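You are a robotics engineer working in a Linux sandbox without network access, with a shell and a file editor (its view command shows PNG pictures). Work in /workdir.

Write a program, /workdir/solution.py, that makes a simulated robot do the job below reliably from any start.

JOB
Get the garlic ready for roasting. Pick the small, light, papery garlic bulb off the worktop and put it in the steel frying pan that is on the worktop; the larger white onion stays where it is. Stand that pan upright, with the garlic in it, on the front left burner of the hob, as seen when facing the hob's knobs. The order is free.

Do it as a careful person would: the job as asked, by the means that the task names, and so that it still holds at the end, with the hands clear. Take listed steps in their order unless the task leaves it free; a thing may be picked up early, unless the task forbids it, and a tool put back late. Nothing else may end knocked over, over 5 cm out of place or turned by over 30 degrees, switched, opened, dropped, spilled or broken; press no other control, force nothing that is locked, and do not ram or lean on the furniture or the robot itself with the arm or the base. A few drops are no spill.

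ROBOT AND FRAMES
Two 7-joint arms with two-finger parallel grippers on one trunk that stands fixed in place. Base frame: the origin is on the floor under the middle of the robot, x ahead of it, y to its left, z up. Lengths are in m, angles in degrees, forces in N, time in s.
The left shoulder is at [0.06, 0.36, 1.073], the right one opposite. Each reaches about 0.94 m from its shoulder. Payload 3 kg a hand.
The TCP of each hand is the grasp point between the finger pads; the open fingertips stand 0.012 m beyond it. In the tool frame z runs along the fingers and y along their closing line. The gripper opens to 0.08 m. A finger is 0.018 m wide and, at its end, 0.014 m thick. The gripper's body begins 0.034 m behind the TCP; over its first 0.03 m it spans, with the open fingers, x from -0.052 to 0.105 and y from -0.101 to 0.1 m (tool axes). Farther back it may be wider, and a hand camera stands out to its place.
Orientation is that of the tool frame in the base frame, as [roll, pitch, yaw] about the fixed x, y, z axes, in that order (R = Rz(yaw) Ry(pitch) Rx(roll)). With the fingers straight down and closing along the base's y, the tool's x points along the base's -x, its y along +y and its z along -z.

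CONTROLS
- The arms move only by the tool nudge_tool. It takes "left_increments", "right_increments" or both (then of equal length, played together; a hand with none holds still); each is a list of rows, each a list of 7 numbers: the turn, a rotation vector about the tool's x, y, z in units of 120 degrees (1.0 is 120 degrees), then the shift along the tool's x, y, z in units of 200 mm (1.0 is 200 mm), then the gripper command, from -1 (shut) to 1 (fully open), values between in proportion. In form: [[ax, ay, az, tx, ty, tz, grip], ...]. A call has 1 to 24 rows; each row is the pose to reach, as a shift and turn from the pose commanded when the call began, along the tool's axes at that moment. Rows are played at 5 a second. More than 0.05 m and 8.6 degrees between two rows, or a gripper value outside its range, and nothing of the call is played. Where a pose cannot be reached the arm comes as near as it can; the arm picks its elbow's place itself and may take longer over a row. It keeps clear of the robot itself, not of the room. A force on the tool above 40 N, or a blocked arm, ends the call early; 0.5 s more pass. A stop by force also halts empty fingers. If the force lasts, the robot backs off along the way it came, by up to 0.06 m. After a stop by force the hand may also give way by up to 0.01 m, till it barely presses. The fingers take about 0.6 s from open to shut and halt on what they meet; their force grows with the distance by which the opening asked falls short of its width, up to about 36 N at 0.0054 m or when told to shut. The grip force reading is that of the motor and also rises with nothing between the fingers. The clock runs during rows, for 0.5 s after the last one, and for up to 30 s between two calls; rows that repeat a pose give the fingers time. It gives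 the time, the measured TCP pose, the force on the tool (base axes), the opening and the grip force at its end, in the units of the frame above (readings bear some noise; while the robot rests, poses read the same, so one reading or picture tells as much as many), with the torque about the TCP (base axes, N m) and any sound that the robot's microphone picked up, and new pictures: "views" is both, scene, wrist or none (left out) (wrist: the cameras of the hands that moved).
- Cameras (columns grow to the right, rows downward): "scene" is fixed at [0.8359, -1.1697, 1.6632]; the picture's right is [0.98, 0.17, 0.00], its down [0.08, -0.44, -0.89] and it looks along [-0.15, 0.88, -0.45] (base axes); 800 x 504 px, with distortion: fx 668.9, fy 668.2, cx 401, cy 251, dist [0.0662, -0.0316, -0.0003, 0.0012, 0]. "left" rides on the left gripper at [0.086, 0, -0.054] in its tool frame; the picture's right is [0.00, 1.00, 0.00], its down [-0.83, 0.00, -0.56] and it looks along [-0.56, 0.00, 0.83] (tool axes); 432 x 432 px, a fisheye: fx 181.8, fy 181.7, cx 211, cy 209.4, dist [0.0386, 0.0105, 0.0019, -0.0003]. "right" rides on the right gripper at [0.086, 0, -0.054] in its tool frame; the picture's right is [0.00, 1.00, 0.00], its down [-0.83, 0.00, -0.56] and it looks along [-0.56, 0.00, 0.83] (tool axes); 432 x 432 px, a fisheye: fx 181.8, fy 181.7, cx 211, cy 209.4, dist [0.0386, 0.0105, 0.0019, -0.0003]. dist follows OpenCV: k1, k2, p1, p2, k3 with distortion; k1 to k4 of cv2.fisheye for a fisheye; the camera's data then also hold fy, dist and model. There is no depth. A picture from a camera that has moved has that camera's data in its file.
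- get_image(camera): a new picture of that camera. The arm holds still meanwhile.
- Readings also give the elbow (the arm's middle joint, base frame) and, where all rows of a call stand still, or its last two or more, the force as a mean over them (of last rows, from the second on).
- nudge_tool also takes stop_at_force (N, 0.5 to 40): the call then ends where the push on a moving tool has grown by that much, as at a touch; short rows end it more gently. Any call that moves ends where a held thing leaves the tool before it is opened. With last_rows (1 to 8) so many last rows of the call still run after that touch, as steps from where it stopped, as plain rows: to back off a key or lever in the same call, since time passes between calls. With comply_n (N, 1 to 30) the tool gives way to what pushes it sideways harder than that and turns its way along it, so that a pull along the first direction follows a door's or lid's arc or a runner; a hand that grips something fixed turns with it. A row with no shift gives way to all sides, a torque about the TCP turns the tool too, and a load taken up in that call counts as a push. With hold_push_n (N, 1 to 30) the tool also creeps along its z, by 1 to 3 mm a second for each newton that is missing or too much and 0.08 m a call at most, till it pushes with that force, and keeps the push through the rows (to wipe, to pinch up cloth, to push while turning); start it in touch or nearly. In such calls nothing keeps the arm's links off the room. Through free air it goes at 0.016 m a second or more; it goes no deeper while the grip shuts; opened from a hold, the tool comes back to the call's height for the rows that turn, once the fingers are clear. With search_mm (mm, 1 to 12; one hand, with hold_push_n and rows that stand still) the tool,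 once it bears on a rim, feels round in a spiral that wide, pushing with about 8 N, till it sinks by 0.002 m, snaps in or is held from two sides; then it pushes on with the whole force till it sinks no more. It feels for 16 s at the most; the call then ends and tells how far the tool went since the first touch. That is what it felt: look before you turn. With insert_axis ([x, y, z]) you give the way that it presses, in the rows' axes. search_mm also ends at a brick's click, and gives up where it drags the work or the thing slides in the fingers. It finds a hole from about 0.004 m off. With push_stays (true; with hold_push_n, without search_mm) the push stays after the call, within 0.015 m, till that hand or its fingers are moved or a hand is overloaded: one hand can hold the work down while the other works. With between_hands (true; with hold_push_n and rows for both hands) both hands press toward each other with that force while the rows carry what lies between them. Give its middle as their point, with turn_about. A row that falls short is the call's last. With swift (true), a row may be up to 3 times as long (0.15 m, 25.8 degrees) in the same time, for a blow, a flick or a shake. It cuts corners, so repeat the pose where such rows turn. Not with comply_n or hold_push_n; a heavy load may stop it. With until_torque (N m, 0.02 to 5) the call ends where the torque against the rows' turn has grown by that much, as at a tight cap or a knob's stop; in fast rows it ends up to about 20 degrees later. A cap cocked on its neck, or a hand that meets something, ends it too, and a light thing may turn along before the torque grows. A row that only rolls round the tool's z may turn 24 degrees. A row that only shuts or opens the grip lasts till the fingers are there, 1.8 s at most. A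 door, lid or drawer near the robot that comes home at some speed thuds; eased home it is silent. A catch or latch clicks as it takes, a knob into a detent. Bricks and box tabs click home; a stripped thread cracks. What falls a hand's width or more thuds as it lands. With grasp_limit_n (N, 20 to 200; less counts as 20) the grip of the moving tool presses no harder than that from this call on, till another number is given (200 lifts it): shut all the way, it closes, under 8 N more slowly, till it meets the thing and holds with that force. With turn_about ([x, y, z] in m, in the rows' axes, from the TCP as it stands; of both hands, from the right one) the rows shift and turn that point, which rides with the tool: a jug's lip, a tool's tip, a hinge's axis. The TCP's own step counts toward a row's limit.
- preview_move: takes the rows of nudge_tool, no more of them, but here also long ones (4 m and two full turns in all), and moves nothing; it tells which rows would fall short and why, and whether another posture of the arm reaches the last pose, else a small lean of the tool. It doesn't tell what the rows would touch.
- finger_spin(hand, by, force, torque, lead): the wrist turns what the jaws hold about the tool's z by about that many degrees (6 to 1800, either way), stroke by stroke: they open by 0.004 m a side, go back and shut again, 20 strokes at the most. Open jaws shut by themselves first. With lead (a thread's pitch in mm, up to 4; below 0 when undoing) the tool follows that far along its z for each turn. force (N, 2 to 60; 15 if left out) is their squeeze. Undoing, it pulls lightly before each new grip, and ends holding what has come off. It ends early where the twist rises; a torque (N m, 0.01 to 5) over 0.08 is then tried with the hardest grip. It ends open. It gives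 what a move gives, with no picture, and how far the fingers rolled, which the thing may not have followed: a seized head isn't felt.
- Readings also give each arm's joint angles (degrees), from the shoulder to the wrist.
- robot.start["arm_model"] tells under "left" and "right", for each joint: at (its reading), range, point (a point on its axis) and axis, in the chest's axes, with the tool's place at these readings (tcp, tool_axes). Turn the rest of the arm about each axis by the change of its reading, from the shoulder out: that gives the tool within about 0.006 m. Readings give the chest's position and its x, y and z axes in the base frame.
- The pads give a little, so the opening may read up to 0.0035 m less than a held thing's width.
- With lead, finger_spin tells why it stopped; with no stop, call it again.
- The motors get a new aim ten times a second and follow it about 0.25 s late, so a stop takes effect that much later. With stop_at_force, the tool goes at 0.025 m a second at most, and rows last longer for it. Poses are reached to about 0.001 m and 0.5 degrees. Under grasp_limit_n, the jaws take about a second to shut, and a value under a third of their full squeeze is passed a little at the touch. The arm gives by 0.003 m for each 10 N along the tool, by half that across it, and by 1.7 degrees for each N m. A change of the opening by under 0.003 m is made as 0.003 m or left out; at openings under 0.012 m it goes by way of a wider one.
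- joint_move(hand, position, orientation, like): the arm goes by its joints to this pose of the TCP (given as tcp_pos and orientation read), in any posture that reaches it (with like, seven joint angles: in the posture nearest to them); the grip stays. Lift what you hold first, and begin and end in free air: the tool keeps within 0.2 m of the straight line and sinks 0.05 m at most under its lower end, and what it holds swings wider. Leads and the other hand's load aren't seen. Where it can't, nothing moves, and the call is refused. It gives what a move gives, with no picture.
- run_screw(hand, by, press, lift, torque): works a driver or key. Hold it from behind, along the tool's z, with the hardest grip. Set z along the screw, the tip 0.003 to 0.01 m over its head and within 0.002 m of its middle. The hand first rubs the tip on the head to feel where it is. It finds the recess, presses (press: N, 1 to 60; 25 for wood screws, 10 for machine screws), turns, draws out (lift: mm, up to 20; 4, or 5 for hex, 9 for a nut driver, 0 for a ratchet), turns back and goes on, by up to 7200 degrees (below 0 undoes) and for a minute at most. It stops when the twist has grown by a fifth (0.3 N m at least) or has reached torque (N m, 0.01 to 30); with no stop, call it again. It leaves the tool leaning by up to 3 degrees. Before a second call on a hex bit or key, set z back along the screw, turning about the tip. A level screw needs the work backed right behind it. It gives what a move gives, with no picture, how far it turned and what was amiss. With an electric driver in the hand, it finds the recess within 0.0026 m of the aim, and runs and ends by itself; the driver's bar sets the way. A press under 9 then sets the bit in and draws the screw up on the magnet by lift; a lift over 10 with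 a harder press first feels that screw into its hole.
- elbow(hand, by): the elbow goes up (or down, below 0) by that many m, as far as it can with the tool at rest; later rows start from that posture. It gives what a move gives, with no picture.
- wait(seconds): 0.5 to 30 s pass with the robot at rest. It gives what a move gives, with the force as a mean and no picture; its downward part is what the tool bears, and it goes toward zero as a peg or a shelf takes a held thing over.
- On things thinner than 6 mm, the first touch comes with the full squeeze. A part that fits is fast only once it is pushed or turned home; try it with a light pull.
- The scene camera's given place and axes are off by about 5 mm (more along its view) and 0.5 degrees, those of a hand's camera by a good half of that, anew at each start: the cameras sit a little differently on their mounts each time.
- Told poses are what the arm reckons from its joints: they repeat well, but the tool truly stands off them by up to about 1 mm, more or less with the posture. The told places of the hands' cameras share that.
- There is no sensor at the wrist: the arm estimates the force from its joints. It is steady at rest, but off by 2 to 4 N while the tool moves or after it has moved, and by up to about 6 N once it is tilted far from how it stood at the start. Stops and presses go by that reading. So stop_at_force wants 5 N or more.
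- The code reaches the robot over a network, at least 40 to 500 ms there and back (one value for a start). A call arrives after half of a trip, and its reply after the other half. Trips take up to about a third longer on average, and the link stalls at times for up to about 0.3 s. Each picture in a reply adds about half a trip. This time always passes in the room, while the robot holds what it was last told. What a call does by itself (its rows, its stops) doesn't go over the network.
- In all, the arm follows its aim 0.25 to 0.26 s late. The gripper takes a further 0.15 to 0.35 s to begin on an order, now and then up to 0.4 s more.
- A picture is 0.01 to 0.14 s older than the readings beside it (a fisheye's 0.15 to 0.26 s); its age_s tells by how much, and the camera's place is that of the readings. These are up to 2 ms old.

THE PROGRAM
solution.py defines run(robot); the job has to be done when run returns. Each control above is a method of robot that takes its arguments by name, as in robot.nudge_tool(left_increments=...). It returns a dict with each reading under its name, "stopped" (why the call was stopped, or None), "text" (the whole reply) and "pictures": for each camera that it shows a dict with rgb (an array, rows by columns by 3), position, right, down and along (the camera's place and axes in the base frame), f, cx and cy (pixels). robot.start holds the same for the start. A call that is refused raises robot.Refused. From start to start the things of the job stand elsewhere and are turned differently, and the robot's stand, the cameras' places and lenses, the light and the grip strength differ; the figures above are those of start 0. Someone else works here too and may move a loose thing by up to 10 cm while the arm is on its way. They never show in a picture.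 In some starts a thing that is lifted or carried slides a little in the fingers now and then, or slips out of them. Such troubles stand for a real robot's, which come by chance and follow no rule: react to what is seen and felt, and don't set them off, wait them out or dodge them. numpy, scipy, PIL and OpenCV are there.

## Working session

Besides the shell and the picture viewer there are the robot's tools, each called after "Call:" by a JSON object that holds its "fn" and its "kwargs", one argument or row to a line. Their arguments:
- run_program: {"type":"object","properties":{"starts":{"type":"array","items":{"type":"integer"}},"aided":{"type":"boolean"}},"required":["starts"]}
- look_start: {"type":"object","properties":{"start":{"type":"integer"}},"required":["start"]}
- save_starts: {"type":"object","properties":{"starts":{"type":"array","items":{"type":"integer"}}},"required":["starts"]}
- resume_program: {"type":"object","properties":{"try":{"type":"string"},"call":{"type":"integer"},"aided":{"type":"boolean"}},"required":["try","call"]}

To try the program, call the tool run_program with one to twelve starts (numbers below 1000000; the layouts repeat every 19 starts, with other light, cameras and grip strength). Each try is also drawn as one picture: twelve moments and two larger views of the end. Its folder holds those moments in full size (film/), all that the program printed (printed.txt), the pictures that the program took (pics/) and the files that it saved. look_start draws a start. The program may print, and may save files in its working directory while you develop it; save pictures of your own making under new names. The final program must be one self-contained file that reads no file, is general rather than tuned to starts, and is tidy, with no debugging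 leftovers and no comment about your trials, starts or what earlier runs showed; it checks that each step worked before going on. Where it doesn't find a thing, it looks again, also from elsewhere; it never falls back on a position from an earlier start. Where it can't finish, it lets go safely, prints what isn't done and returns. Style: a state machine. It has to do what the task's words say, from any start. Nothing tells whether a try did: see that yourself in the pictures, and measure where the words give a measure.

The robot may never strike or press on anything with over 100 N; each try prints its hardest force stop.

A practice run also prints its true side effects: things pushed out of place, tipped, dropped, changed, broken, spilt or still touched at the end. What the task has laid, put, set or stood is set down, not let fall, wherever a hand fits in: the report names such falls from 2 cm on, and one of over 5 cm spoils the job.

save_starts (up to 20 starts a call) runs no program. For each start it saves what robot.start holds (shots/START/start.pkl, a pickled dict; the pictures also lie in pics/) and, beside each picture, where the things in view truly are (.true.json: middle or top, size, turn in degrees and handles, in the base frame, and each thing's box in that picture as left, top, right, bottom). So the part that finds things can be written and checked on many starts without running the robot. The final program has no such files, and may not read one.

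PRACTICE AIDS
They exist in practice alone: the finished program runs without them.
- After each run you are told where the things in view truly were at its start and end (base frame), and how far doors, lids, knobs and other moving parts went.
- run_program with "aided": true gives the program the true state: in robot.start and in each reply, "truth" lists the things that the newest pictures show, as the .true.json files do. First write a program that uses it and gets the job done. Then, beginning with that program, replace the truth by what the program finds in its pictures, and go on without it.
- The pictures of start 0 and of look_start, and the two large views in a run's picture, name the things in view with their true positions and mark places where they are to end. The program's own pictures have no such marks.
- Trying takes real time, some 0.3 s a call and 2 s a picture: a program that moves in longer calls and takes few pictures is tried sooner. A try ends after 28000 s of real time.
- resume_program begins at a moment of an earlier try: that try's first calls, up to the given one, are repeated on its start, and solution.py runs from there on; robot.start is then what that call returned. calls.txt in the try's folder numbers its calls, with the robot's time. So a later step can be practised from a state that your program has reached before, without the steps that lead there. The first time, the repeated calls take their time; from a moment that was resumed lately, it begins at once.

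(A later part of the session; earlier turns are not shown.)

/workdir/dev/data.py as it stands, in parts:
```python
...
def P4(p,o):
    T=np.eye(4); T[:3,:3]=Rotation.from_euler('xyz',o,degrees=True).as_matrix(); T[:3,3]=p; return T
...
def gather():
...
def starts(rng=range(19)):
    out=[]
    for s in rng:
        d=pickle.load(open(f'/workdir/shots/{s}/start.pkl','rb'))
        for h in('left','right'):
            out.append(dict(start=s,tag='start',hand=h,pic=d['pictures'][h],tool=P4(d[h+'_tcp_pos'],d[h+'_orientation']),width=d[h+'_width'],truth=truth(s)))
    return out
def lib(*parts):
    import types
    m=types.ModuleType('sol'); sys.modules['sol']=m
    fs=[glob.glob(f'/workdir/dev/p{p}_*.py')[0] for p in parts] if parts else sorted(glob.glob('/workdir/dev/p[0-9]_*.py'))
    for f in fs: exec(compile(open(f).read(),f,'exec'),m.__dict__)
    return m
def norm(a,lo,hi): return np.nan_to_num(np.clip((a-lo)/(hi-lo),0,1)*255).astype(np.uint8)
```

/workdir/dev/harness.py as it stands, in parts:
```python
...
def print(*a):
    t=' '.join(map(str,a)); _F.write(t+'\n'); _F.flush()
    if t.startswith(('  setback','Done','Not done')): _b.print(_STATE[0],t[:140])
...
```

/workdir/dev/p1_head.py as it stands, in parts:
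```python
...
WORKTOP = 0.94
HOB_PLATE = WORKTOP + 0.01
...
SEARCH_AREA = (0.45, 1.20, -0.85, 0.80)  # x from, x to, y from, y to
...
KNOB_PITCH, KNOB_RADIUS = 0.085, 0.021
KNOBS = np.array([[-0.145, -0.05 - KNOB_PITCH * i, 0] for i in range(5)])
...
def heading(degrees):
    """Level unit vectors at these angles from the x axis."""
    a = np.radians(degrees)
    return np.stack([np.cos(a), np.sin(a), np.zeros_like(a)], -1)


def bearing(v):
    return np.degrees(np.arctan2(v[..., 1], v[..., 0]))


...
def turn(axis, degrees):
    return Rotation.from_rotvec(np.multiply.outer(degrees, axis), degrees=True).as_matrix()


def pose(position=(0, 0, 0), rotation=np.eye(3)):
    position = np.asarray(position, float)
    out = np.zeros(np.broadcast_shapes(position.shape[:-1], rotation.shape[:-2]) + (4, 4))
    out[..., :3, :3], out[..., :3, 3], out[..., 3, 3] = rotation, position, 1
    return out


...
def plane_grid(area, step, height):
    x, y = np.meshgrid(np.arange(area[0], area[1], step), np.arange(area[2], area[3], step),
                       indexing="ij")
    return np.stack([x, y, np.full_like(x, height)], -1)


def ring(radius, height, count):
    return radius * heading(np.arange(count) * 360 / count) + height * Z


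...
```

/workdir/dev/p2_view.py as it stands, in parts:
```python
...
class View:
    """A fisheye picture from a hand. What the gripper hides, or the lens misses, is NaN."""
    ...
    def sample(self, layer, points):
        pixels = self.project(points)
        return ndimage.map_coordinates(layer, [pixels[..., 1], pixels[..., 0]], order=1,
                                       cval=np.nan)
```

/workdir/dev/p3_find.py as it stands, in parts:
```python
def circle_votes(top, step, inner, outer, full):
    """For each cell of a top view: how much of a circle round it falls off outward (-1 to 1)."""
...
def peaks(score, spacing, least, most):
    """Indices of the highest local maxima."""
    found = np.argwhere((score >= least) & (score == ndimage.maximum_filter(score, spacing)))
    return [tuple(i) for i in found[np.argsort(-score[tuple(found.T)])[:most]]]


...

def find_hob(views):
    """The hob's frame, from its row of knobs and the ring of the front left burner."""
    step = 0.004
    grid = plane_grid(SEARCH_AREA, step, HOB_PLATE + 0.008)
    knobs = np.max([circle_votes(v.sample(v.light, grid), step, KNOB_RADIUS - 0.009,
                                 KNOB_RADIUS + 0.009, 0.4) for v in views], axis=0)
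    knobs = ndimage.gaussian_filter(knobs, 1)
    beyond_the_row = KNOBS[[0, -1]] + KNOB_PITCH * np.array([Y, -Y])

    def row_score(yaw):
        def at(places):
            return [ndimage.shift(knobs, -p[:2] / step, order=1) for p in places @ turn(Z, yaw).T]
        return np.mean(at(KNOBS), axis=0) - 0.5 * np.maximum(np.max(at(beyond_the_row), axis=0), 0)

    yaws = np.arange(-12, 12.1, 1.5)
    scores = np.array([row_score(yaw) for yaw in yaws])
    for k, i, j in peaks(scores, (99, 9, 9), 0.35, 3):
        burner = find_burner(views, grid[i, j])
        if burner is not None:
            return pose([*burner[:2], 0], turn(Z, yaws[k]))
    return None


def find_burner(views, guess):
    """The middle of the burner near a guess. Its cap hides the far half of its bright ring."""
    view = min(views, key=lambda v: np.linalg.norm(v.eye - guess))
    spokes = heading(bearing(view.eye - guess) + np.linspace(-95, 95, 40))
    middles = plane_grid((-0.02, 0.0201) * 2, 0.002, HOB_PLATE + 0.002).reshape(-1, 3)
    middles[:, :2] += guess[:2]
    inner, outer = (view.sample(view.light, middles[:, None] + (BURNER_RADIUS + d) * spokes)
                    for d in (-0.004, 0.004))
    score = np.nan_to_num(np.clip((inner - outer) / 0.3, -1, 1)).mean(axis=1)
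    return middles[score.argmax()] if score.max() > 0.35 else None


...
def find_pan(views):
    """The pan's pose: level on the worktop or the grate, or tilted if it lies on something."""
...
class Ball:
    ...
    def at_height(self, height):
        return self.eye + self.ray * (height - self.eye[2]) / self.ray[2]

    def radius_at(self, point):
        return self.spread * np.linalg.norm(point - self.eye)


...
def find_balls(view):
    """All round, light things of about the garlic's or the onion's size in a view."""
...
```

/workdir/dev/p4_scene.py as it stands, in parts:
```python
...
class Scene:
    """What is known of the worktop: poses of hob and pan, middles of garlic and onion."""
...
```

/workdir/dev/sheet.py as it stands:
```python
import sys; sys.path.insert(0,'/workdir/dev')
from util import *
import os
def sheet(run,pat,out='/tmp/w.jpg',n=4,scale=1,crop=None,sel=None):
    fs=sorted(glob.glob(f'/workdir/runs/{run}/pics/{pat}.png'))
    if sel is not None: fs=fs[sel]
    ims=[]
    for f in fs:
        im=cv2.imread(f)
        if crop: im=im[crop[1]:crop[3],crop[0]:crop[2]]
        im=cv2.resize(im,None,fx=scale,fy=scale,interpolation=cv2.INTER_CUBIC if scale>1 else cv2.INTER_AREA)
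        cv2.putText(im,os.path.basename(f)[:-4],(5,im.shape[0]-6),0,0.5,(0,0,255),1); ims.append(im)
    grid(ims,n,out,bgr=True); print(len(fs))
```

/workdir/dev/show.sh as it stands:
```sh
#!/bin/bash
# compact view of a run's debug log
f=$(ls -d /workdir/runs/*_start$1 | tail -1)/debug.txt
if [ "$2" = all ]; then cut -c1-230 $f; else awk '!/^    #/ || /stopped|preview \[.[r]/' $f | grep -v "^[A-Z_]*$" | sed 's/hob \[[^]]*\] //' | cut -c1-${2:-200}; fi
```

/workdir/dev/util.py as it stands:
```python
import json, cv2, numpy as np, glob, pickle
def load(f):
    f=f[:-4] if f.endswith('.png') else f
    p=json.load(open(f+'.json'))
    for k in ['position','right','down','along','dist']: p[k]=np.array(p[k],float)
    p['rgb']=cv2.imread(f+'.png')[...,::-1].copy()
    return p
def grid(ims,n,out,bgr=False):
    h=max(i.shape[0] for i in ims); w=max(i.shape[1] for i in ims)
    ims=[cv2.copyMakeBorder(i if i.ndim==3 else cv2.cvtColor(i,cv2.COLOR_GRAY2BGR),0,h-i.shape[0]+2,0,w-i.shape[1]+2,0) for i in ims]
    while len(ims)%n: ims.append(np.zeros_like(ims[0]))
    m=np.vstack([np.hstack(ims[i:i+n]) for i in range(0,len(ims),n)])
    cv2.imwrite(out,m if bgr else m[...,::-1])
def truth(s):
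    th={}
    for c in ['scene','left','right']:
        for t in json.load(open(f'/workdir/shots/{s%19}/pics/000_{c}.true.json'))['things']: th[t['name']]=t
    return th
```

```bash
cd /workdir/dev; ./show.sh 4 all | sed -n 1,75p | grep -v "image\|TRUE" | cut -c1-200; echo ======; ./show.sh 9 all | sed -n 14,42p | grep -v "TRUE" | cut -c1-200
```

```text
SURVEY
    #1 l 7 t 2.0 [0.6198, 0.2206, 1.2202] [-180.0, 12.1, -180.0] F [0.1, 0.2, 0.2] M [0.01, 0.02, 0.16] w 0.08 q7 15.5  
    #2 r 6 t 3.8 [0.62, -0.2195, 1.22] [179.9, 11.9, -179.9] F [-1.0, -0.1, 0.5] M [0.09, -0.13, 0.06] w 0.08 q7 15.5  
    #5 l 9 t 7.2 [0.6398, 0.4399, 1.2001] [-179.9, 12.2, -180.0] F [1.9, -0.7, 0.3] M [0.05, 0.17, -0.01] w 0.08 q7 -8.6  
    #6 r 9 t 9.6 [0.6803, -0.0196, 1.1995] [-180.0, 11.9, -179.9] F [0.0, -2.0, -0.3] M [0.22, -0.24, 0.1] w 0.08 q7 33.1  
    #9 r 15 t 14.1 [0.7386, -0.381, 1.2005] [-179.7, 12.2, 179.8] F [0.4, 1.1, -0.4] M [-0.11, -0.15, 0.02] w 0.08 q7 -1.8  
    #10 l 16 t 17.9 [0.6808, 0.0398, 1.199] [-179.9, 11.6, -179.8] F [0.5, 1.6, -0.8] M [-0.22, 0.16, 0.09] w 0.08 q7 31.9  
    #13 r 12 t 22.7 [0.4501, -0.4201, 1.2503] [179.9, 12.1, 179.8] F [0.4, -0.5, -0.3] M [-0.15, -0.05, -0.03] w 0.08 q7 -7.1  
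    #14 preview []
   = survey hob [0.872, -0.312] pan ([0.828, -0.031, 0.94], 118, 0.0) garlic [0.818, 0.276, 0.959] onion [0.838, 0.444, 0.97]
APPROACH_GARLIC
    #15 l 12 t 25.8 [0.8078, 0.2781, 1.0827] [-180.0, 5.3, 173.5] F [-0.2, -0.7, 0.1] M [0.03, -0.06, 0.11] w 0.08 q7 1.2  
   = approach_garlic hob [0.872, -0.312] pan ([0.828, -0.031, 0.94], 118, 0.0) garlic [0.818, 0.281, 0.959] onion [0.837, 0.447, 0.97]
TAKE_GARLIC
    #17 l 6 t 29.9 [0.8136, 0.2813, 1.0064] [179.5, 4.9, 173.5] F [0.1, -0.9, 0.5] M [0.1, 0.04, 0.17] w 0.08 q7 1.3  
    #19 l 4 t 32.6 [0.8177, 0.2821, 0.9619] [-179.7, 4.9, 174.0] F [0.0, -0.1, 0.4] M [-0.02, 0.1, 0.1] w 0.08 q7 1.5  
    #20 l 3 t 35.4 [0.8179, 0.2818, 0.962] [-179.8, 5.0, 174.0] F [0.3, 0.1, -0.1] M [0.02, 0.15, 0.11] w 0.0458 q7 1.5  
   = take_garlic hob [0.872, -0.312] pan ([0.828, -0.031, 0.94], 118, 0.0) garlic None onion [0.836, 0.446, 0.97]
CARRY_GARLIC
    #21 preview ['row 9, 10, 11, 12, 13, 14, 15, 16, 17 (row 9: the arm is stretched; short by 0.011 m and 7.0 degrees; another posture of the arm reaches the last pose']
    #22 preview ['row 10, 11, 12, 13, 14, 15 (row 10: the arm is stretched; short by 0.011 m and 7.0 degrees; another posture of the arm reaches the last pose)']
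    #23 preview ['row 11, 12, 13 (row 11: the arm is stretched; short by 0.004 m and 2.0 degrees; another posture of the arm reaches the last pose)']
    #24 preview ['row 8, 9, 10, 11, 12, 13, 14, 15, 16, 17 (row 8: the arm is stretched; short by 0.009 m and 6.0 degrees; another posture of the arm reaches the last p']
    #25 preview ['row 8, 9, 10, 11, 12, 13, 14, 15 (row 8: the arm is stretched; short by 0.007 m and 4.0 degrees; another posture of the arm reaches the last pose)']
    #26 preview ['row 8, 9, 10, 11, 12, 13 (row 8: the arm is stretched; short by 0.005 m and 2.0 degrees; another posture of the arm reaches the last pose)']
    #27 preview ['row 11, 12, 13, 14 (row 11: the arm is stretched; short by 0.014 m and 7.0 degrees; another posture of the arm reaches the last pose)']
    #28 preview ['row 11, 12, 13, 14, 15 (row 11: the arm is stretched; short by 0.009 m and 5.0 degrees; another posture of the arm reaches the last pose)']
   = carry_garlic hob [0.872, -0.312] pan ([0.828, -0.031, 0.94], 118, 0.0) garlic None onion [0.836, 0.446, 0.97]
  setback: there is no way to lay the garlic down
RECOVER
    #29 l 20 t 38.5 [0.8179, 0.2818, 0.962] [-179.8, 4.9, 174.0] F [0.3, 0.3, -0.1] M [0.02, 0.14, 0.09] w 0.0458 q7 1.5 stopped in row 7 (left hand): the force on the tool changed by as much as was a
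    #30 l 3 t 40.3 [0.8179, 0.2818, 0.962] [-179.8, 4.9, 174.0] F [0.4, 0.2, -0.4] M [0.02, 0.14, 0.09] w 0.0708 q7 1.5  
    #31 l 5 t 41.9 [0.8134, 0.2822, 1.0213] [-179.7, 4.9, 174.0] F [-0.4, 0.4, -1.6] M [-0.06, -0.05, 0.0] w 0.0708 q7 1.3  
   = recover hob [0.872, -0.312] pan ([0.828, -0.031, 0.94], 118, 0.0) garlic None onion [0.836, 0.446, 0.97]
SURVEY
    #32 l 12 t 44.9 [0.6193, 0.2201, 1.2202] [179.9, 12.1, 179.8] F [1.4, 0.1, -1.1] M [0.02, 0.17, -0.02] w 0.0708 q7 15.2  
    #33 r 11 t 47.7 [0.6198, -0.2199, 1.2195] [179.9, 12.0, 179.8] F [-1.1, -0.9, 0.4] M [-0.03, -0.2, -0.24] w 0.08 q7 15.3  
    #36 r 11 t 52.2 [0.4509, -0.4209, 1.2505] [-180.0, 11.9, 180.0] F [0.2, 2.3, -0.6] M [-0.29, -0.07, 0.01] w 0.08 q7 -7.3  
    #37 preview []
   = survey hob [0.872, -0.312] pan ([0.829, -0.028, 0.94], 119, 0.0) garlic [0.817, 0.28, 0.959] onion [0.836, 0.447, 0.97]
APPROACH_GARLIC
    #38 l 3 t 53.9 [0.6195, 0.2201, 1.22] [179.9, 12.1, 179.7] F [1.0, 0.2, -0.9] M [-0.07, 0.09, 0.01] w 0.0798 q7 15.2  
    #39 l 10 t 56.5 [0.8061, 0.2814, 1.0812] [-179.9, 4.9, 174.2] F [0.0, 0.6, -0.9] M [-0.12, -0.04, -0.1] w 0.0798 q7 1.4  
   = approach_garlic hob [0.872, -0.312] pan ([0.829, -0.028, 0.94], 119, 0.0) garlic [0.819, 0.281, 0.959] onion [0.838, 0.447, 0.97]
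TAKE_GARLIC
    #41 l 6 t 60.6 [0.8148, 0.282, 1.0069] [180.0, 5.0, 174.2] F [1.7, 0.5, 0.1] M [-0.08, 0.21, 0.01] w 0.0798 q7 1.5  
    #43 l 4 t 63.3 [0.8152, 0.2815, 0.9623] [-180.0, 5.0, 173.7] F [0.6, 0.1, 0.0] M [-0.01, 0.12, 0.08] w 0.0798 q7 1.2  
    #44 l 3 t 66.1 [0.8151, 0.2815, 0.9621] [-180.0, 5.0, 173.7] F [0.5, 0.2, -0.1] M [-0.01, 0.11, 0.08] w 0.0458 q7 1.2  
   = take_garlic hob [0.872, -0.312] pan ([0.829, -0.028, 0.94], 119, 0.0) garlic None onion [0.834, 0.444, 0.97]
CARRY_GARLIC
    #45 preview ['row 10, 11, 12, 13, 14, 15, 16 (row 10: the arm is stretched; short by 0.015 m and 10.0 degrees; another posture of the arm reaches the last pose)']
    #46 preview ['row 11, 12, 13, 14, 15 (row 11: the arm is stretched; short by 0.017 m and 10.0 degrees; another posture of the arm reaches the last pose)']
    #47 preview []
    #48 l 23 t 71.8 [0.8155, 0.2147, 1.0321] [-180.0, -0.7, 126.3] F [0.9, -0.7, -2.4] M [0.05, 0.15, 0.07] w 0.0458 q7 -39.5  
    #49 l 23 t 77.2 [0.8143, 0.1359, 1.0435] [179.8, -6.8, 70.3] F [0.6, 0.5, -1.1] M [0.0, 0.13, -0.01] w 0.0458 q7 -90.3  
    #50 l 23 t 78.0 [0.8143, 0.1357, 1.0433] [179.9, -6.8, 70.3] F [0.9, 0.1, -1.0] M [-0.07, 0.11, 0.04] w 0.0458 q7 -90.5  
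   = carry_garlic hob [0.872, -0.312] pan ([0.829, -0.028, 0.94], 119, 0.0) garlic None onion [0.834, 0.444, 0.97]
  setback: row 1 steps farther than a row can; nothing moved
======
   = approach_garlic hob [0.818, -0.366] pan ([0.778, -0.108, 0.94], 180, 0.0) garlic [0.761, 0.264, 0.959] onion [0.788, 0.339, 0.97]
TAKE_GARLIC
    #9 l 6 t 15.6 [0.7593, 0.2621, 1.007] [-179.9, 5.1, -127.7] F [-2.0, 0.6, 3.0] M [0.01, -0.25, 0.09] w 0.0799 q7 63.0  
    #10 image left
    #11 l 4 t 18.3 [0.7603, 0.2635, 0.9615] [-179.9, 5.1, -127.7] F [1.0, 2.0, 1.4] M [-0.03, 0.29, -0.01] w 0.0799 q7 63.2  
    #12 l 3 t 21.1 [0.7603, 0.2635, 0.9613] [-179.9, 5.1, -127.7] F [0.9, 2.0, 1.2] M [-0.01, 0.29, 0.02] w 0.0446 q7 63.2  
   = take_garlic hob [0.818, -0.366] pan ([0.778, -0.108, 0.94], 180, 0.0) garlic None onion [0.788, 0.339, 0.97]
CARRY_GARLIC
    #13 preview []
    #14 l 21 t 26.1 [0.764, 0.1929, 0.9781] [179.8, 0.3, -175.0] F [1.0, 1.8, 0.1] M [-0.08, 0.2, 0.04] w 0.0446 q7 21.3  
    #15 l 21 t 30.9 [0.7663, 0.1174, 0.9807] [-179.8, -4.5, 133.8] F [0.2, 1.3, -0.5] M [-0.06, 0.04, 0.09] w 0.0446 q7 -21.4  
    #16 l 21 t 35.7 [0.7713, 0.0429, 0.9941] [180.0, -9.9, 83.5] F [0.9, 1.5, -0.4] M [-0.08, 0.15, 0.02] w 0.0446 q7 -65.1  
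    #17 l 21 t 40.5 [0.7751, -0.0332, 1.0137] [-179.9, -14.6, 32.3] F [0.0, -0.4, 1.8] M [0.21, 0.12, 0.06] w 0.0446 q7 -116.2  
    #18 l 21 t 45.3 [0.7779, -0.1072, 1.0106] [-180.0, -20.0, -17.9] F [1.6, 2.6, 1.6] M [0.1, 0.26, -0.12] w 0.0446 q7 -161.3  
    #19 image left
    #20 image right
   = carry_garlic hob [0.818, -0.366] pan ([0.778, -0.108, 0.94], 180, 0.0) garlic None onion [0.788, 0.339, 0.97]
  setback: the pan is not seen
RECOVER
    #21 l 20 t 50.4 [0.7745, -0.0336, 1.0227] [-180.0, -15.1, 32.1] F [0.1, 1.6, 0.4] M [-0.1, -0.1, 0.02] w 0.0443 q7 -115.9  
    #22 l 20 t 52.9 [0.7715, -0.0058, 1.0306] [-180.0, -13.2, 49.2] F [1.3, 2.3, 0.4] M [-0.07, 0.1, -0.01] w 0.0443 q7 -102.1  
   = recover hob [0.818, -0.366] pan ([0.778, -0.108, 0.94], 180, 0.0) garlic None onion [0.788, 0.339, 0.97]
```

```bash
cd /workdir/dev; ./show.sh 13 all | awk '/^TAKE_PAN/{c++} c==1' | head -32 | cut -c1-260; python3 -c "
from sheet import *
sheet('008_start9','*left',n=4,scale=0.8,sel=slice(0,4))"
```

```text
TAKE_PAN
    #28 r 3 t 56.2 [0.7375, -0.127, 1.0932] [171.6, -5.3, 165.5] F [-1.6, -1.4, -0.8] M [0.2, -0.12, -0.07] w 0.0401 q7 31.6  
    #29 r 8 t 61.1 [0.7318, -0.1106, 0.995] [171.6, -5.4, 166.0] F [0.0, -1.4, 0.0] M [0.38, 0.04, 0.0] w 0.0401 q7 30.9  
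    #30 r 3 t 62.9 [0.7318, -0.1107, 0.995] [171.8, -5.8, 166.0] F [-0.2, -1.7, 0.6] M [0.35, 0.27, 0.17] w 0.015 q7 31.0  
    #31 image right
    #32 r 7 t 65.6 [0.7318, -0.1104, 1.02] [171.6, -5.5, 166.1] F [0.3, -1.3, -0.8] M [0.26, 0.13, -0.05] w 0.0 q7 31.2 stopped in row 7 (right hand): the held thing left the tool; the commanded pose is now the measured one 
      TRUE garlic [0.626, -0.067, 0.967, -156.0, 3]
      TRUE ng pan [0.693, -0.092, 0.996, -20.0, 0]
   = take_pan hob [0.778, -0.36] pan ([0.617, -0.068, 0.94], -20, 0.0) garlic None onion [0.735, 0.353, 0.97]
  setback: stopped in row 7 (right hand): the held thing left the tool; the commanded pose is now the measured one
RECOVER
    #33 r 3 t 67.4 [0.7318, -0.1104, 1.0201] [171.7, -5.6, 166.1] F [0.1, -1.4, -0.8] M [0.25, 0.14, -0.04] w 0.0252 q7 31.2  
      TRUE garlic [0.627, -0.068, 0.966, -156.0, 0]
    #34 r 5 t 69.2 [0.7346, -0.1199, 1.0786] [171.7, -5.6, 166.1] F [-0.4, -1.3, -0.9] M [0.41, -0.03, 0.04] w 0.0252 q7 31.4  
   = recover hob [0.778, -0.36] pan ([0.617, -0.068, 0.94], -20, 0.0) garlic None onion [0.735, 0.353, 0.97]
SURVEY
    #35 r 9 t 71.9 [0.6203, -0.2206, 1.2196] [-180.0, 12.0, 179.9] F [2.2, -1.1, -0.2] M [0.16, 0.34, 0.01] w 0.0252 q7 15.5  
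    #36 l 11 t 75.0 [0.6201, 0.2197, 1.2193] [-180.0, 11.8, 179.9] F [-0.1, -1.5, 1.3] M [0.01, -0.01, 0.23] w 0.0643 q7 15.9  
    #37 image left
    #38 image right
    #39 l 11 t 80.2 [0.4496, 0.4191, 1.2502] [-179.8, 12.2, -179.7] F [1.4, 0.2, 2.0] M [-0.1, 0.11, 0.12] w 0.0643 q7 -0.7  
    #40 preview []
   = survey hob [0.778, -0.36] pan ([0.622, -0.067, 0.94], -20, 0.0) garlic [0.627, -0.066, 0.966] onion [0.735, 0.353, 0.97]
APPROACH_PAN
    #41 r 3 t 82.5 [0.6203, -0.2202, 1.2197] [-180.0, 12.1, 179.9] F [1.0, -1.3, -0.2] M [0.15, 0.17, 0.01] w 0.0799 q7 15.5  
    #42 r 8 t 84.9 [0.7434, -0.1232, 1.0931] [171.9, -5.6, 166.9] F [-0.6, -1.4, -0.5] M [0.23, -0.06, 0.05] w 0.0799 q7 30.6  
    #43 image right
   = approach_pan hob [0.778, -0.36] pan ([0.623, -0.067, 0.94], -20, 0.0) garlic [0.628, -0.066, 0.966] onion [0.735, 0.353, 0.97]
4
```

View /tmp/w.jpg

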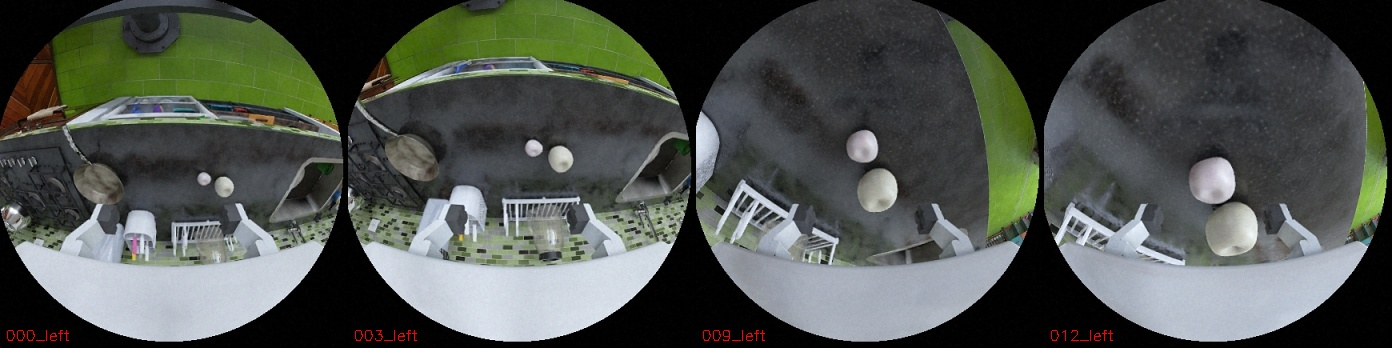

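```bash
cd /workdir/dev
cat >> data.py <<'E'
def shots(run):
    """pictures of a harness run with tool pose"""
    d=glob.glob('/workdir/runs/'+run)[-1]; log=json.load(open(d+'/log.json'))
    fs=[f for f in sorted(glob.glob(d+'/pics/*.png')) if 'scene' not in f and not os.path.basename(f).startswith('000')]
    out=[]
    for e,f in zip(log,fs):
        assert e['hand'] in f
        out.append(dict(e,file=f,tool=P4(e['tcp'],e['ori']),T={t['name']:t for t in e.get('truth') or []}))
    return out
def view(S,e): return S.View(load(e['file']),e['tool'],e['width'])
E
cat > /tmp/t.py <<'E'
import sys; sys.path.insert(0,'/workdir/dev')
from data import *
S=lib()
L=shots('008_start4')
for i in (0,2):
    vs=[view(S,e) for e in L[i:i+2]]
    h=S.find_hob(vs); p=S.find_pan(vs); print(None if h is None else h[:2,3], None if p is None else p[:3,3])
    sc=S.Scene(S.pose([.875,-.31,0]),p)
    for b in S.find_balls(vs[0]):
        q=b.at_height(.959)
        if np.linalg.norm(q[:2]-[.82,.282])<.05: print(q,b.radius_at(q),b.pinkness,b.quality)
M=[e for e in shots('008_start9') if e['state']=='carry_garlic']
ims=[load(e['file'])['rgb'] for e in L[:4]+M]
grid(ims,3,'/tmp/w.jpg')
E
python3 /tmp/t.py
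```

```text
None [ 0.82822714 -0.02878146  0.94      ]
[0.81736307 0.27922072 0.959     ] 0.022798964505680037 0.018548273 1.0
None [ 0.82848017 -0.02804401  0.94      ]
[0.81791925 0.28221134 0.959     ] 0.022588672189979467 0.021267237 1.0
```

View /tmp/w.jpg

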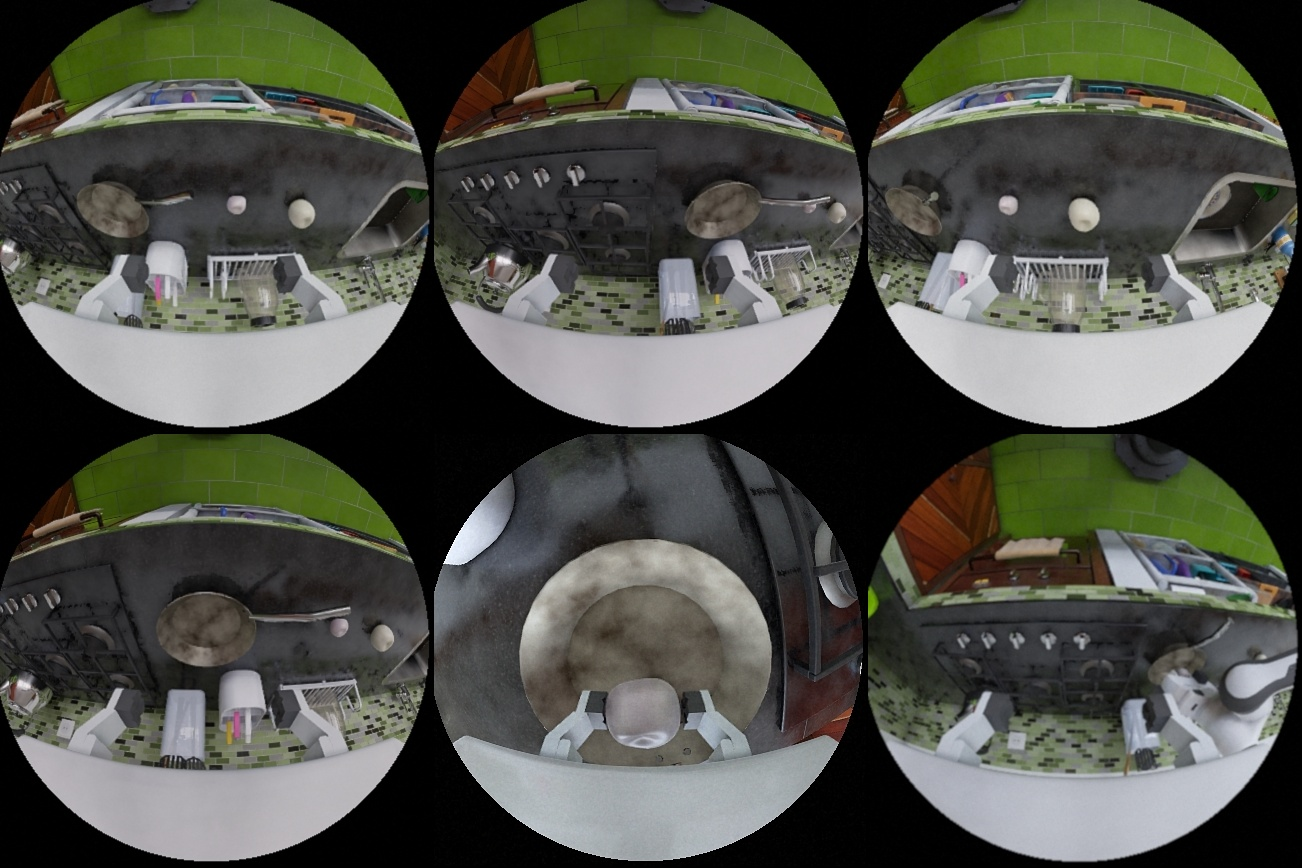

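```bash
cd /workdir/dev
cat > t_hob.py <<'E'
from data import *
S=lib(); from scipy import ndimage
sets=[]
for d in sorted(glob.glob('/workdir/runs/*/debug.txt')):
    r=d.split('/')[-2]; L=shots(r)
    if L and L[0]['state']=='survey': sets.append((r,[view(S,e) for e in L[:2]],truth(int(r.split('start')[1]))))
D=gather()
for s in sorted({e['start'] for e in D}):
    es=[e for e in D if e['start']==s and e['tag']=='survey']; sets.append((s,[S.View(e['pic'],e['tool'],e['width']) for e in es],truth(s)))
op=S.peaks; 
for r,vs,T in sets:
    info=[]
    def pk(score,sp,least,most):
        o=op(score,sp,0.1,most); info.append(np.round([score[i] for i in o],2)); return op(score,sp,least,most)
    S.peaks=pk; h=S.find_hob(vs); bu=np.array(T['front left burner']['top'])
    view_=min(vs,key=lambda v:np.linalg.norm(v.eye-bu)); sp=S.heading(S.bearing(view_.eye-bu)+np.linspace(-95,95,40))
    m=S.plane_grid((-0.02,0.0201)*2,0.002,S.HOB_PLATE+.002).reshape(-1,3); m[:,:2]+=bu[:2]
    i,o=(view_.sample(view_.light,m[:,None]+(S.BURNER_RADIUS+d)*sp) for d in(-.004,.004)); sc=np.nan_to_num(np.clip((i-o)/.3,-1,1)).mean(1)
    print(r,info[0],'ring %.2f'%sc.max(),None if h is None else (np.round(h[:2,3]-bu[:2],3),round(float(S.bearing(h[:3,0])),1)))
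E
python3 t_hob.py
```

```text
008_start0 [0.62 0.58 0.57] ring 0.58 (array([-0.001,  0.004]), 1.5)
008_start12 [0.6  0.58 0.52] ring 0.79 (array([-0.001,  0.002]), -1.5)
008_start13 [0.59 0.55 0.54] ring 0.61 (array([0.003, 0.   ]), 1.5)
008_start14 [0.6  0.56 0.54] ring 0.68 (array([-0.009, -0.002]), -1.5)
008_start4 [0.52 0.52 0.51] ring 0.75 None
008_start9 [0.55 0.53 0.5 ] ring 0.67 (array([-0.007, -0.006]), -1.5)
19 [0.59 0.54 0.51] ring 0.67 (array([0.003, 0.002]), 1.5)
20 [0.61 0.59 0.58] ring 0.69 (array([0.005, 0.004]), -3.0)
21 [0.59 0.57 0.57] ring 0.68 (array([-0.007,  0.002]), -3.0)
23 [0.54 0.5  0.49] ring 0.82 (array([-0.005,  0.   ]), 1.5)
24 [0.7  0.56 0.55] ring 0.73 (array([-0.009,  0.   ]), -1.5)
25 [0.63 0.57 0.53] ring 0.66 (array([-0.005,  0.   ]), 1.5)
26 [0.65 0.56 0.53] ring 0.62 (array([-0.007, -0.002]), 1.5)
28 [0.61 0.58 0.48] ring 0.75 (array([-0.001,  0.   ]), -3.0)
31 [0.58 0.57 0.53] ring 0.74 (array([ 0.003, -0.002]), -3.0)
32 [0.62 0.57 0.57] ring 0.53 (array([-0.005,  0.004]), 1.5)
```

```bash
cd /workdir/dev
cat > /tmp/t.py <<'E'
import sys; sys.path.insert(0,'/workdir/dev')
from data import *
S=lib(); from scipy import ndimage
ims=[]
for r in ('008_start4','008_start0'):
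    vs=[view(S,e) for e in shots(r)[:2]]
    step=.004; g=S.plane_grid(S.SEARCH_AREA,step,S.HOB_PLATE+.008)
    top=vs[1].sample(vs[1].light,g)
    k=np.max([S.circle_votes(v.sample(v.light,g),step,S.KNOB_RADIUS-.009,S.KNOB_RADIUS+.009,.4) for v in vs],axis=0)
    ims+=[cv2.resize(a[::-1,::-1],None,fx=1.6,fy=1.6) for a in (norm(top,-2.6,0),norm(k,0,1))]
    bu=np.array(truth(int(r.split('start')[1]))['front left burner']['top']); bu[2]=.958
    print([np.round(vs[1].sample(vs[1].light,bu+S.KNOBS+d),1) for d in ([0,0,0],[0,.0425,0],[-.035,0,0])])
grid(ims,2,'/tmp/w.jpg')
E
python3 /tmp/t.py
```

```text
[array([-0.7, -0.8, -0.8, -0.8, -0.8], dtype=float32), array([-1.1, -1.1, -1.2, -1.2, -1.4], dtype=float32), array([-1.2, -1.3, -1.3, -1.2, -1.2], dtype=float32)]
[array([-0.5, -0.6, -0.8, -1. ,  nan], dtype=float32), array([-1.4, -1.4, -1.9, -1.8, -1.7], dtype=float32), array([-1.4, -1.5, -1.5, -1.4,  nan], dtype=float32)]
```

View /tmp/w.jpg

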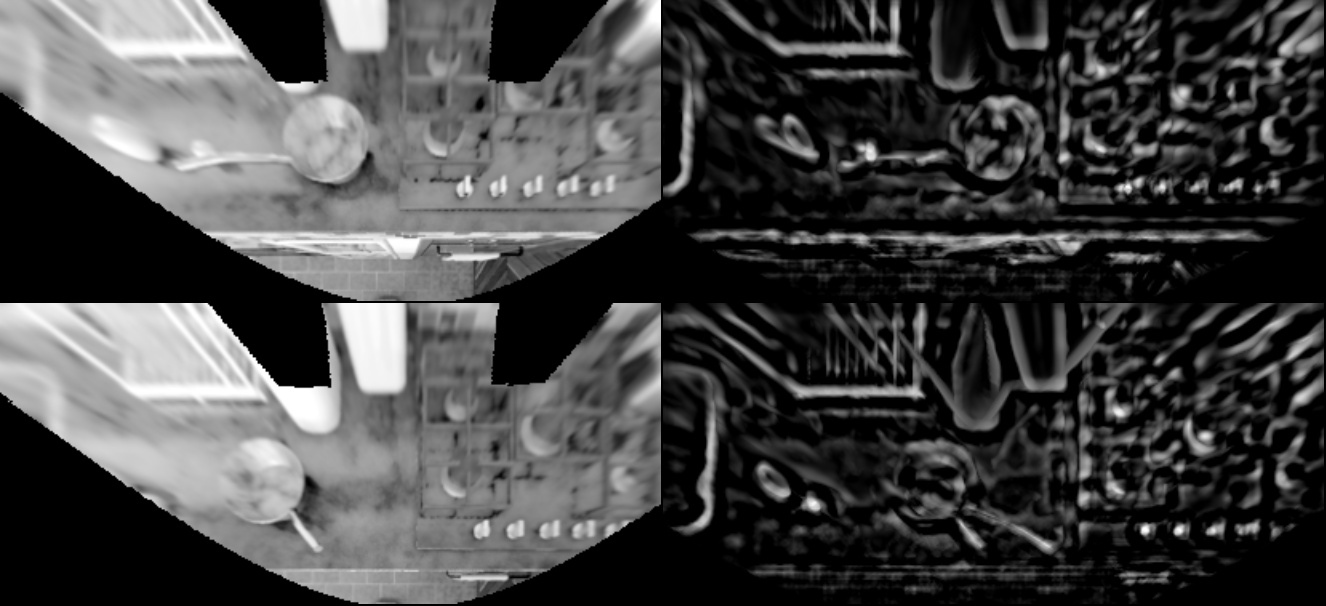

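```bash
cd /workdir/dev
python3 - <<'E'
s=open('p3_find.py').read()
a=s.index('def find_hob(views):'); b=s.index('def find_burner(')
s=s[:a]+'''def counter_yaw(views):
    """The direction square to the long edges of the counter and the hob."""
    grid = plane_grid(SEARCH_AREA, 0.004, WORKTOP)[:, ::6]

    def sharpness(yaw):
        tops = [v.sample(v.light, grid @ turn(Z, yaw).T) for v in views]
        return np.sum(np.nansum(np.diff(tops, axis=1), axis=2) ** 2)

    return max(np.arange(-15, 15.1, 0.5), key=sharpness)


def find_hob(views):
    """The hob's frame, from its row of knobs and the ring of the front left burner."""
    step, facing = 0.004, turn(Z, counter_yaw(views))
    grid = plane_grid(SEARCH_AREA, step, HOB_PLATE + 0.008) @ facing.T
    gaps = (KNOBS[1:] + KNOBS[:-1]) / 2
    beyond_the_row = KNOBS[[0, -1]] + KNOB_PITCH * np.array([Y, -Y])

    def row_score(view):
        votes = ndimage.gaussian_filter(circle_votes(
            view.sample(view.light, grid), step, KNOB_RADIUS - 0.009, KNOB_RADIUS + 0.009, 0.4), 1.5)
        on, between, beyond = ([ndimage.shift(votes, -p[:2] / step, order=1) for p in places]
                               for places in (KNOBS, gaps, beyond_the_row))
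        return (np.mean(on, axis=0) - np.mean(np.maximum(between, 0), axis=0)
                - 0.5 * np.max(beyond, axis=0).clip(0))

    for index in peaks(np.max([row_score(v) for v in views], axis=0), 9, 0.28, 2):
        burner = find_burner(views, grid[index])
        if burner is not None:
            return pose([*burner[:2], 0], facing)
    return None


'''+s[b:]
open('p3_find.py','w').write(s)
s=open('t_hob.py').read()
s=s.replace("op=S.peaks;","""D=starts()
for s in range(19): sets.append((f's{s}',[S.View(e['pic'],e['tool'],e['width']) for e in D if e['start']==s],truth(s)))
op=S.peaks;""").replace("op(score,sp,0.1,most)","op(score,sp,0.05,3)")
open('t_hob.py','w').write(s)
E
time python3 t_hob.py
```

```text
008_start0 [0.53 0.51 0.34] ring 0.58 (array([-0.002,  0.005]), -0.5)
008_start12 [0.47 0.45 0.29] ring 0.79 (array([-0.001,  0.002]), 0.0)
008_start13 [0.49 0.42 0.39] ring 0.61 (array([0.003, 0.   ]), 0.0)
008_start14 [0.51 0.41 0.36] ring 0.68 (array([-0.009, -0.002]), 0.0)
008_start4 [0.43 0.39 0.38] ring 0.75 (array([-0.007,  0.   ]), 0.0)
008_start9 [0.48 0.45 0.27] ring 0.67 (array([-0.005, -0.002]), 0.0)
19 [0.52 0.48 0.28] ring 0.67 (array([0.004, 0.001]), 0.5)
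20 [0.52 0.41 0.3 ] ring 0.69 (array([0.005, 0.004]), 0.0)
21 [0.58 0.39 0.29] ring 0.68 (array([-0.007,  0.002]), 0.0)
23 [0.41 0.33 0.33] ring 0.82 (array([-0.005,  0.   ]), 0.0)
24 [0.6  0.36 0.34] ring 0.73 (array([-0.009,  0.   ]), 0.0)
25 [0.58 0.43 0.29] ring 0.66 (array([-0.005,  0.   ]), 0.0)
26 [0.6  0.47 0.28] ring 0.62 (array([-0.007, -0.002]), 0.0)
28 [0.54 0.41 0.28] ring 0.75 (array([-0.001,  0.   ]), 0.0)
31 [0.52 0.39 0.3 ] ring 0.74 (array([ 0.002, -0.001]), 0.5)
32 [0.53 0.51 0.4 ] ring 0.53 (array([-0.005,  0.004]), 0.0)
s0 [0.69 0.43 0.34] ring 0.69 (array([-0.005,  0.004]), 0.0)
s1 [0.83 0.36 0.35] ring 0.78 (array([-0.005,  0.002]), 0.0)
s2 [0.67 0.34 0.33] ring 0.82 (array([-0.003,  0.   ]), 0.0)
s3 [0.78 0.37 0.37] ring 0.85 (array([-0.005,  0.002]), 0.0)
s4 [0.71 0.3  0.3 ] ring 0.79 (array([-0.003, -0.002]), 0.0)
s5 [0.71 0.39 0.3 ] ring 0.91 (array([0.005, 0.   ]), 0.0)
s6 [0.65 0.35 0.32] ring 0.80 (array([0.003, 0.   ]), 0.0)
s7 [0.8  0.31 0.3 ] ring 0.66 (array([-0.007,  0.004]), 0.0)
s8 [0.65 0.49 0.37] ring 0.86 (array([-0.009, -0.002]), 0.0)
s9 [0.77 0.3  0.26] ring 0.78 (array([-0.005, -0.004]), 0.0)
s10 [0.8  0.46 0.38] ring 0.85 (array([-0.003,  0.002]), 0.0)
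s11 [0.75 0.41 0.39] ring 0.92 (array([-0.007,  0.004]), 0.0)
s12 [0.77 0.43 0.35] ring 0.88 (array([-0.006,  0.003]), -0.5)
s13 [0.7  0.39 0.28] ring 0.75 (array([ 0.001, -0.002]), 0.0)
s14 [0.69 0.51 0.36] ring 0.64 (array([-0.012, -0.002]), 0.5)
s15 [0.8  0.33 0.33] ring 0.81 (array([-0.005,  0.004]), 0.0)
s16 [0.65 0.33 0.32] ring 0.72 (array([-0.005,  0.006]), 0.0)
s17 [0.7  0.31 0.29] ring 0.71 (array([-0.005, -0.004]), 0.0)
s18 [0.77 0.38 0.27] ring 0.92 (array([-0.001,  0.   ]), 0.0)
real	0m12.282s
user	0m11.738s
sys	0m0.552s
```

```bash
cd /workdir/dev
python3 - <<'E'
s=open('p3_find.py').read()
s=s.replace('''    for index in peaks(np.max([row_score(v) for v in views], axis=0), 9, 0.28, 2):
        burner = find_burner(views, grid[index])
        if burner is not None:
            return pose([*burner[:2], 0], facing)
    return None
''','''    rows = np.max([row_score(v) for v in views], axis=0)
    best, best_score = None, 0.85
    for index in peaks(rows, 9, 0.25, 8):
        burner, clearness = find_burner(views, grid[index])
        if rows[index] + clearness > best_score:
            best, best_score = pose([*burner[:2], 0], facing), rows[index] + clearness
    return best
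''')
s=s.replace('''    """The middle of the burner near a guess. Its cap hides the far half of its bright ring."""''','''    """The middle of a burner near a guess, and how clear it is (0 to 1). The burner's cap hides
    the far half of its bright ring."""''')
s=s.replace("    return middles[score.argmax()] if score.max() > 0.35 else None","    return middles[score.argmax()], score.max()")
open('p3_find.py','w').write(s)
s=open('t_hob.py').read()
s=s[:s.index("op=S.peaks;")]+'''op=S.peaks; fb=S.find_burner
for r,vs,T in sets:
    rows=[];bs=[]
    def pk(score,sp,least,most):
        o=op(score,sp,least,most); rows.extend(score[i] for i in o); return o
    def f(v,g): o=fb(v,g); bs.append(o); return o
    S.peaks=pk; S.find_burner=f; h=S.find_hob(vs); bu=np.array(T['front left burner']['top'])
    c=sorted([(a+b[1],a,b[1],*(b[0]-bu)[:2]) for a,b in zip(rows,bs)],reverse=True)
    print(r,'%.2f'%c[0][0],np.round(c[0][3:],3),'next',np.round(c[1],2) if len(c)>1 else '')
'''
open('t_hob.py','w').write(s)
E
time python3 t_hob.py | head -26
```

```text
008_start0 1.11 [-0.002  0.005] next [0.68 0.25 0.43 0.41 0.53]
008_start12 1.27 [-0.001  0.002] next [ 0.61  0.28  0.34  0.16 -0.02]
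008_start13 1.11 [0.003 0.   ] next [ 0.62  0.42  0.2  -0.02  0.06]
008_start14 1.20 [-0.009 -0.002] next [0.62 0.36 0.25 0.01 0.08]
008_start4 1.18 [-0.007  0.   ] next [ 0.68  0.27  0.4   0.17 -0.01]
008_start9 1.15 [-0.005 -0.002] next [0.63 0.45 0.17 0.02 0.08]
19 1.19 [0.004 0.001] next [ 0.63  0.48  0.16 -0.01  0.06]
20 1.21 [0.005 0.004] next [0.87 0.26 0.61 0.15 1.1 ]
21 1.26 [-0.007  0.002] next [0.61 0.39 0.22 0.02 0.09]
23 1.22 [-0.005  0.   ] next [0.68 0.27 0.42 0.06 0.25]
24 1.33 [-0.009  0.   ] next [ 0.57  0.36  0.21  0.01 -0.1 ]
25 1.24 [-0.005  0.   ] next [ 0.69  0.43  0.26 -0.02  0.06]
26 1.22 [-0.007 -0.002] next [ 0.77  0.47  0.29 -0.02  0.06]
28 1.30 [-0.001  0.   ] next [0.63 0.41 0.22 0.02 0.08]
31 1.26 [ 0.002 -0.001] next [ 0.7   0.39  0.3  -0.01  0.05]
32 1.06 [-0.005  0.004] next [ 0.74  0.51  0.23 -0.02  0.07]
s0 1.39 [-0.005  0.004] next [ 0.62  0.43  0.19  0.03 -0.05]
s1 1.62 [-0.005  0.002] next [ 0.58  0.29  0.29  0.03 -0.05]
s2 1.49 [-0.003  0.   ] next [0.62 0.34 0.28 0.02 0.09]
s3 1.63 [-0.005  0.002] next [1.28 0.31 0.97 0.16 0.38]
s4 1.50 [-0.003 -0.002] next [0.5  0.26 0.24 0.08 0.23]
s5 1.62 [0.005 0.   ] next [0.58 0.29 0.29 0.07 0.34]
s6 1.45 [0.003 0.   ] next [ 0.56  0.31  0.25  0.03 -0.09]
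s7 1.46 [-0.007  0.004] next [ 0.52  0.31  0.2  -0.02  0.07]
s8 1.51 [-0.009 -0.002] next [ 0.83  0.49  0.34  0.02 -0.06]
s9 1.55 [-0.005 -0.004] next [ 0.55  0.26  0.29 -0.03 -0.09]
real	0m12.336s
user	0m11.969s
sys	0m0.471s
```

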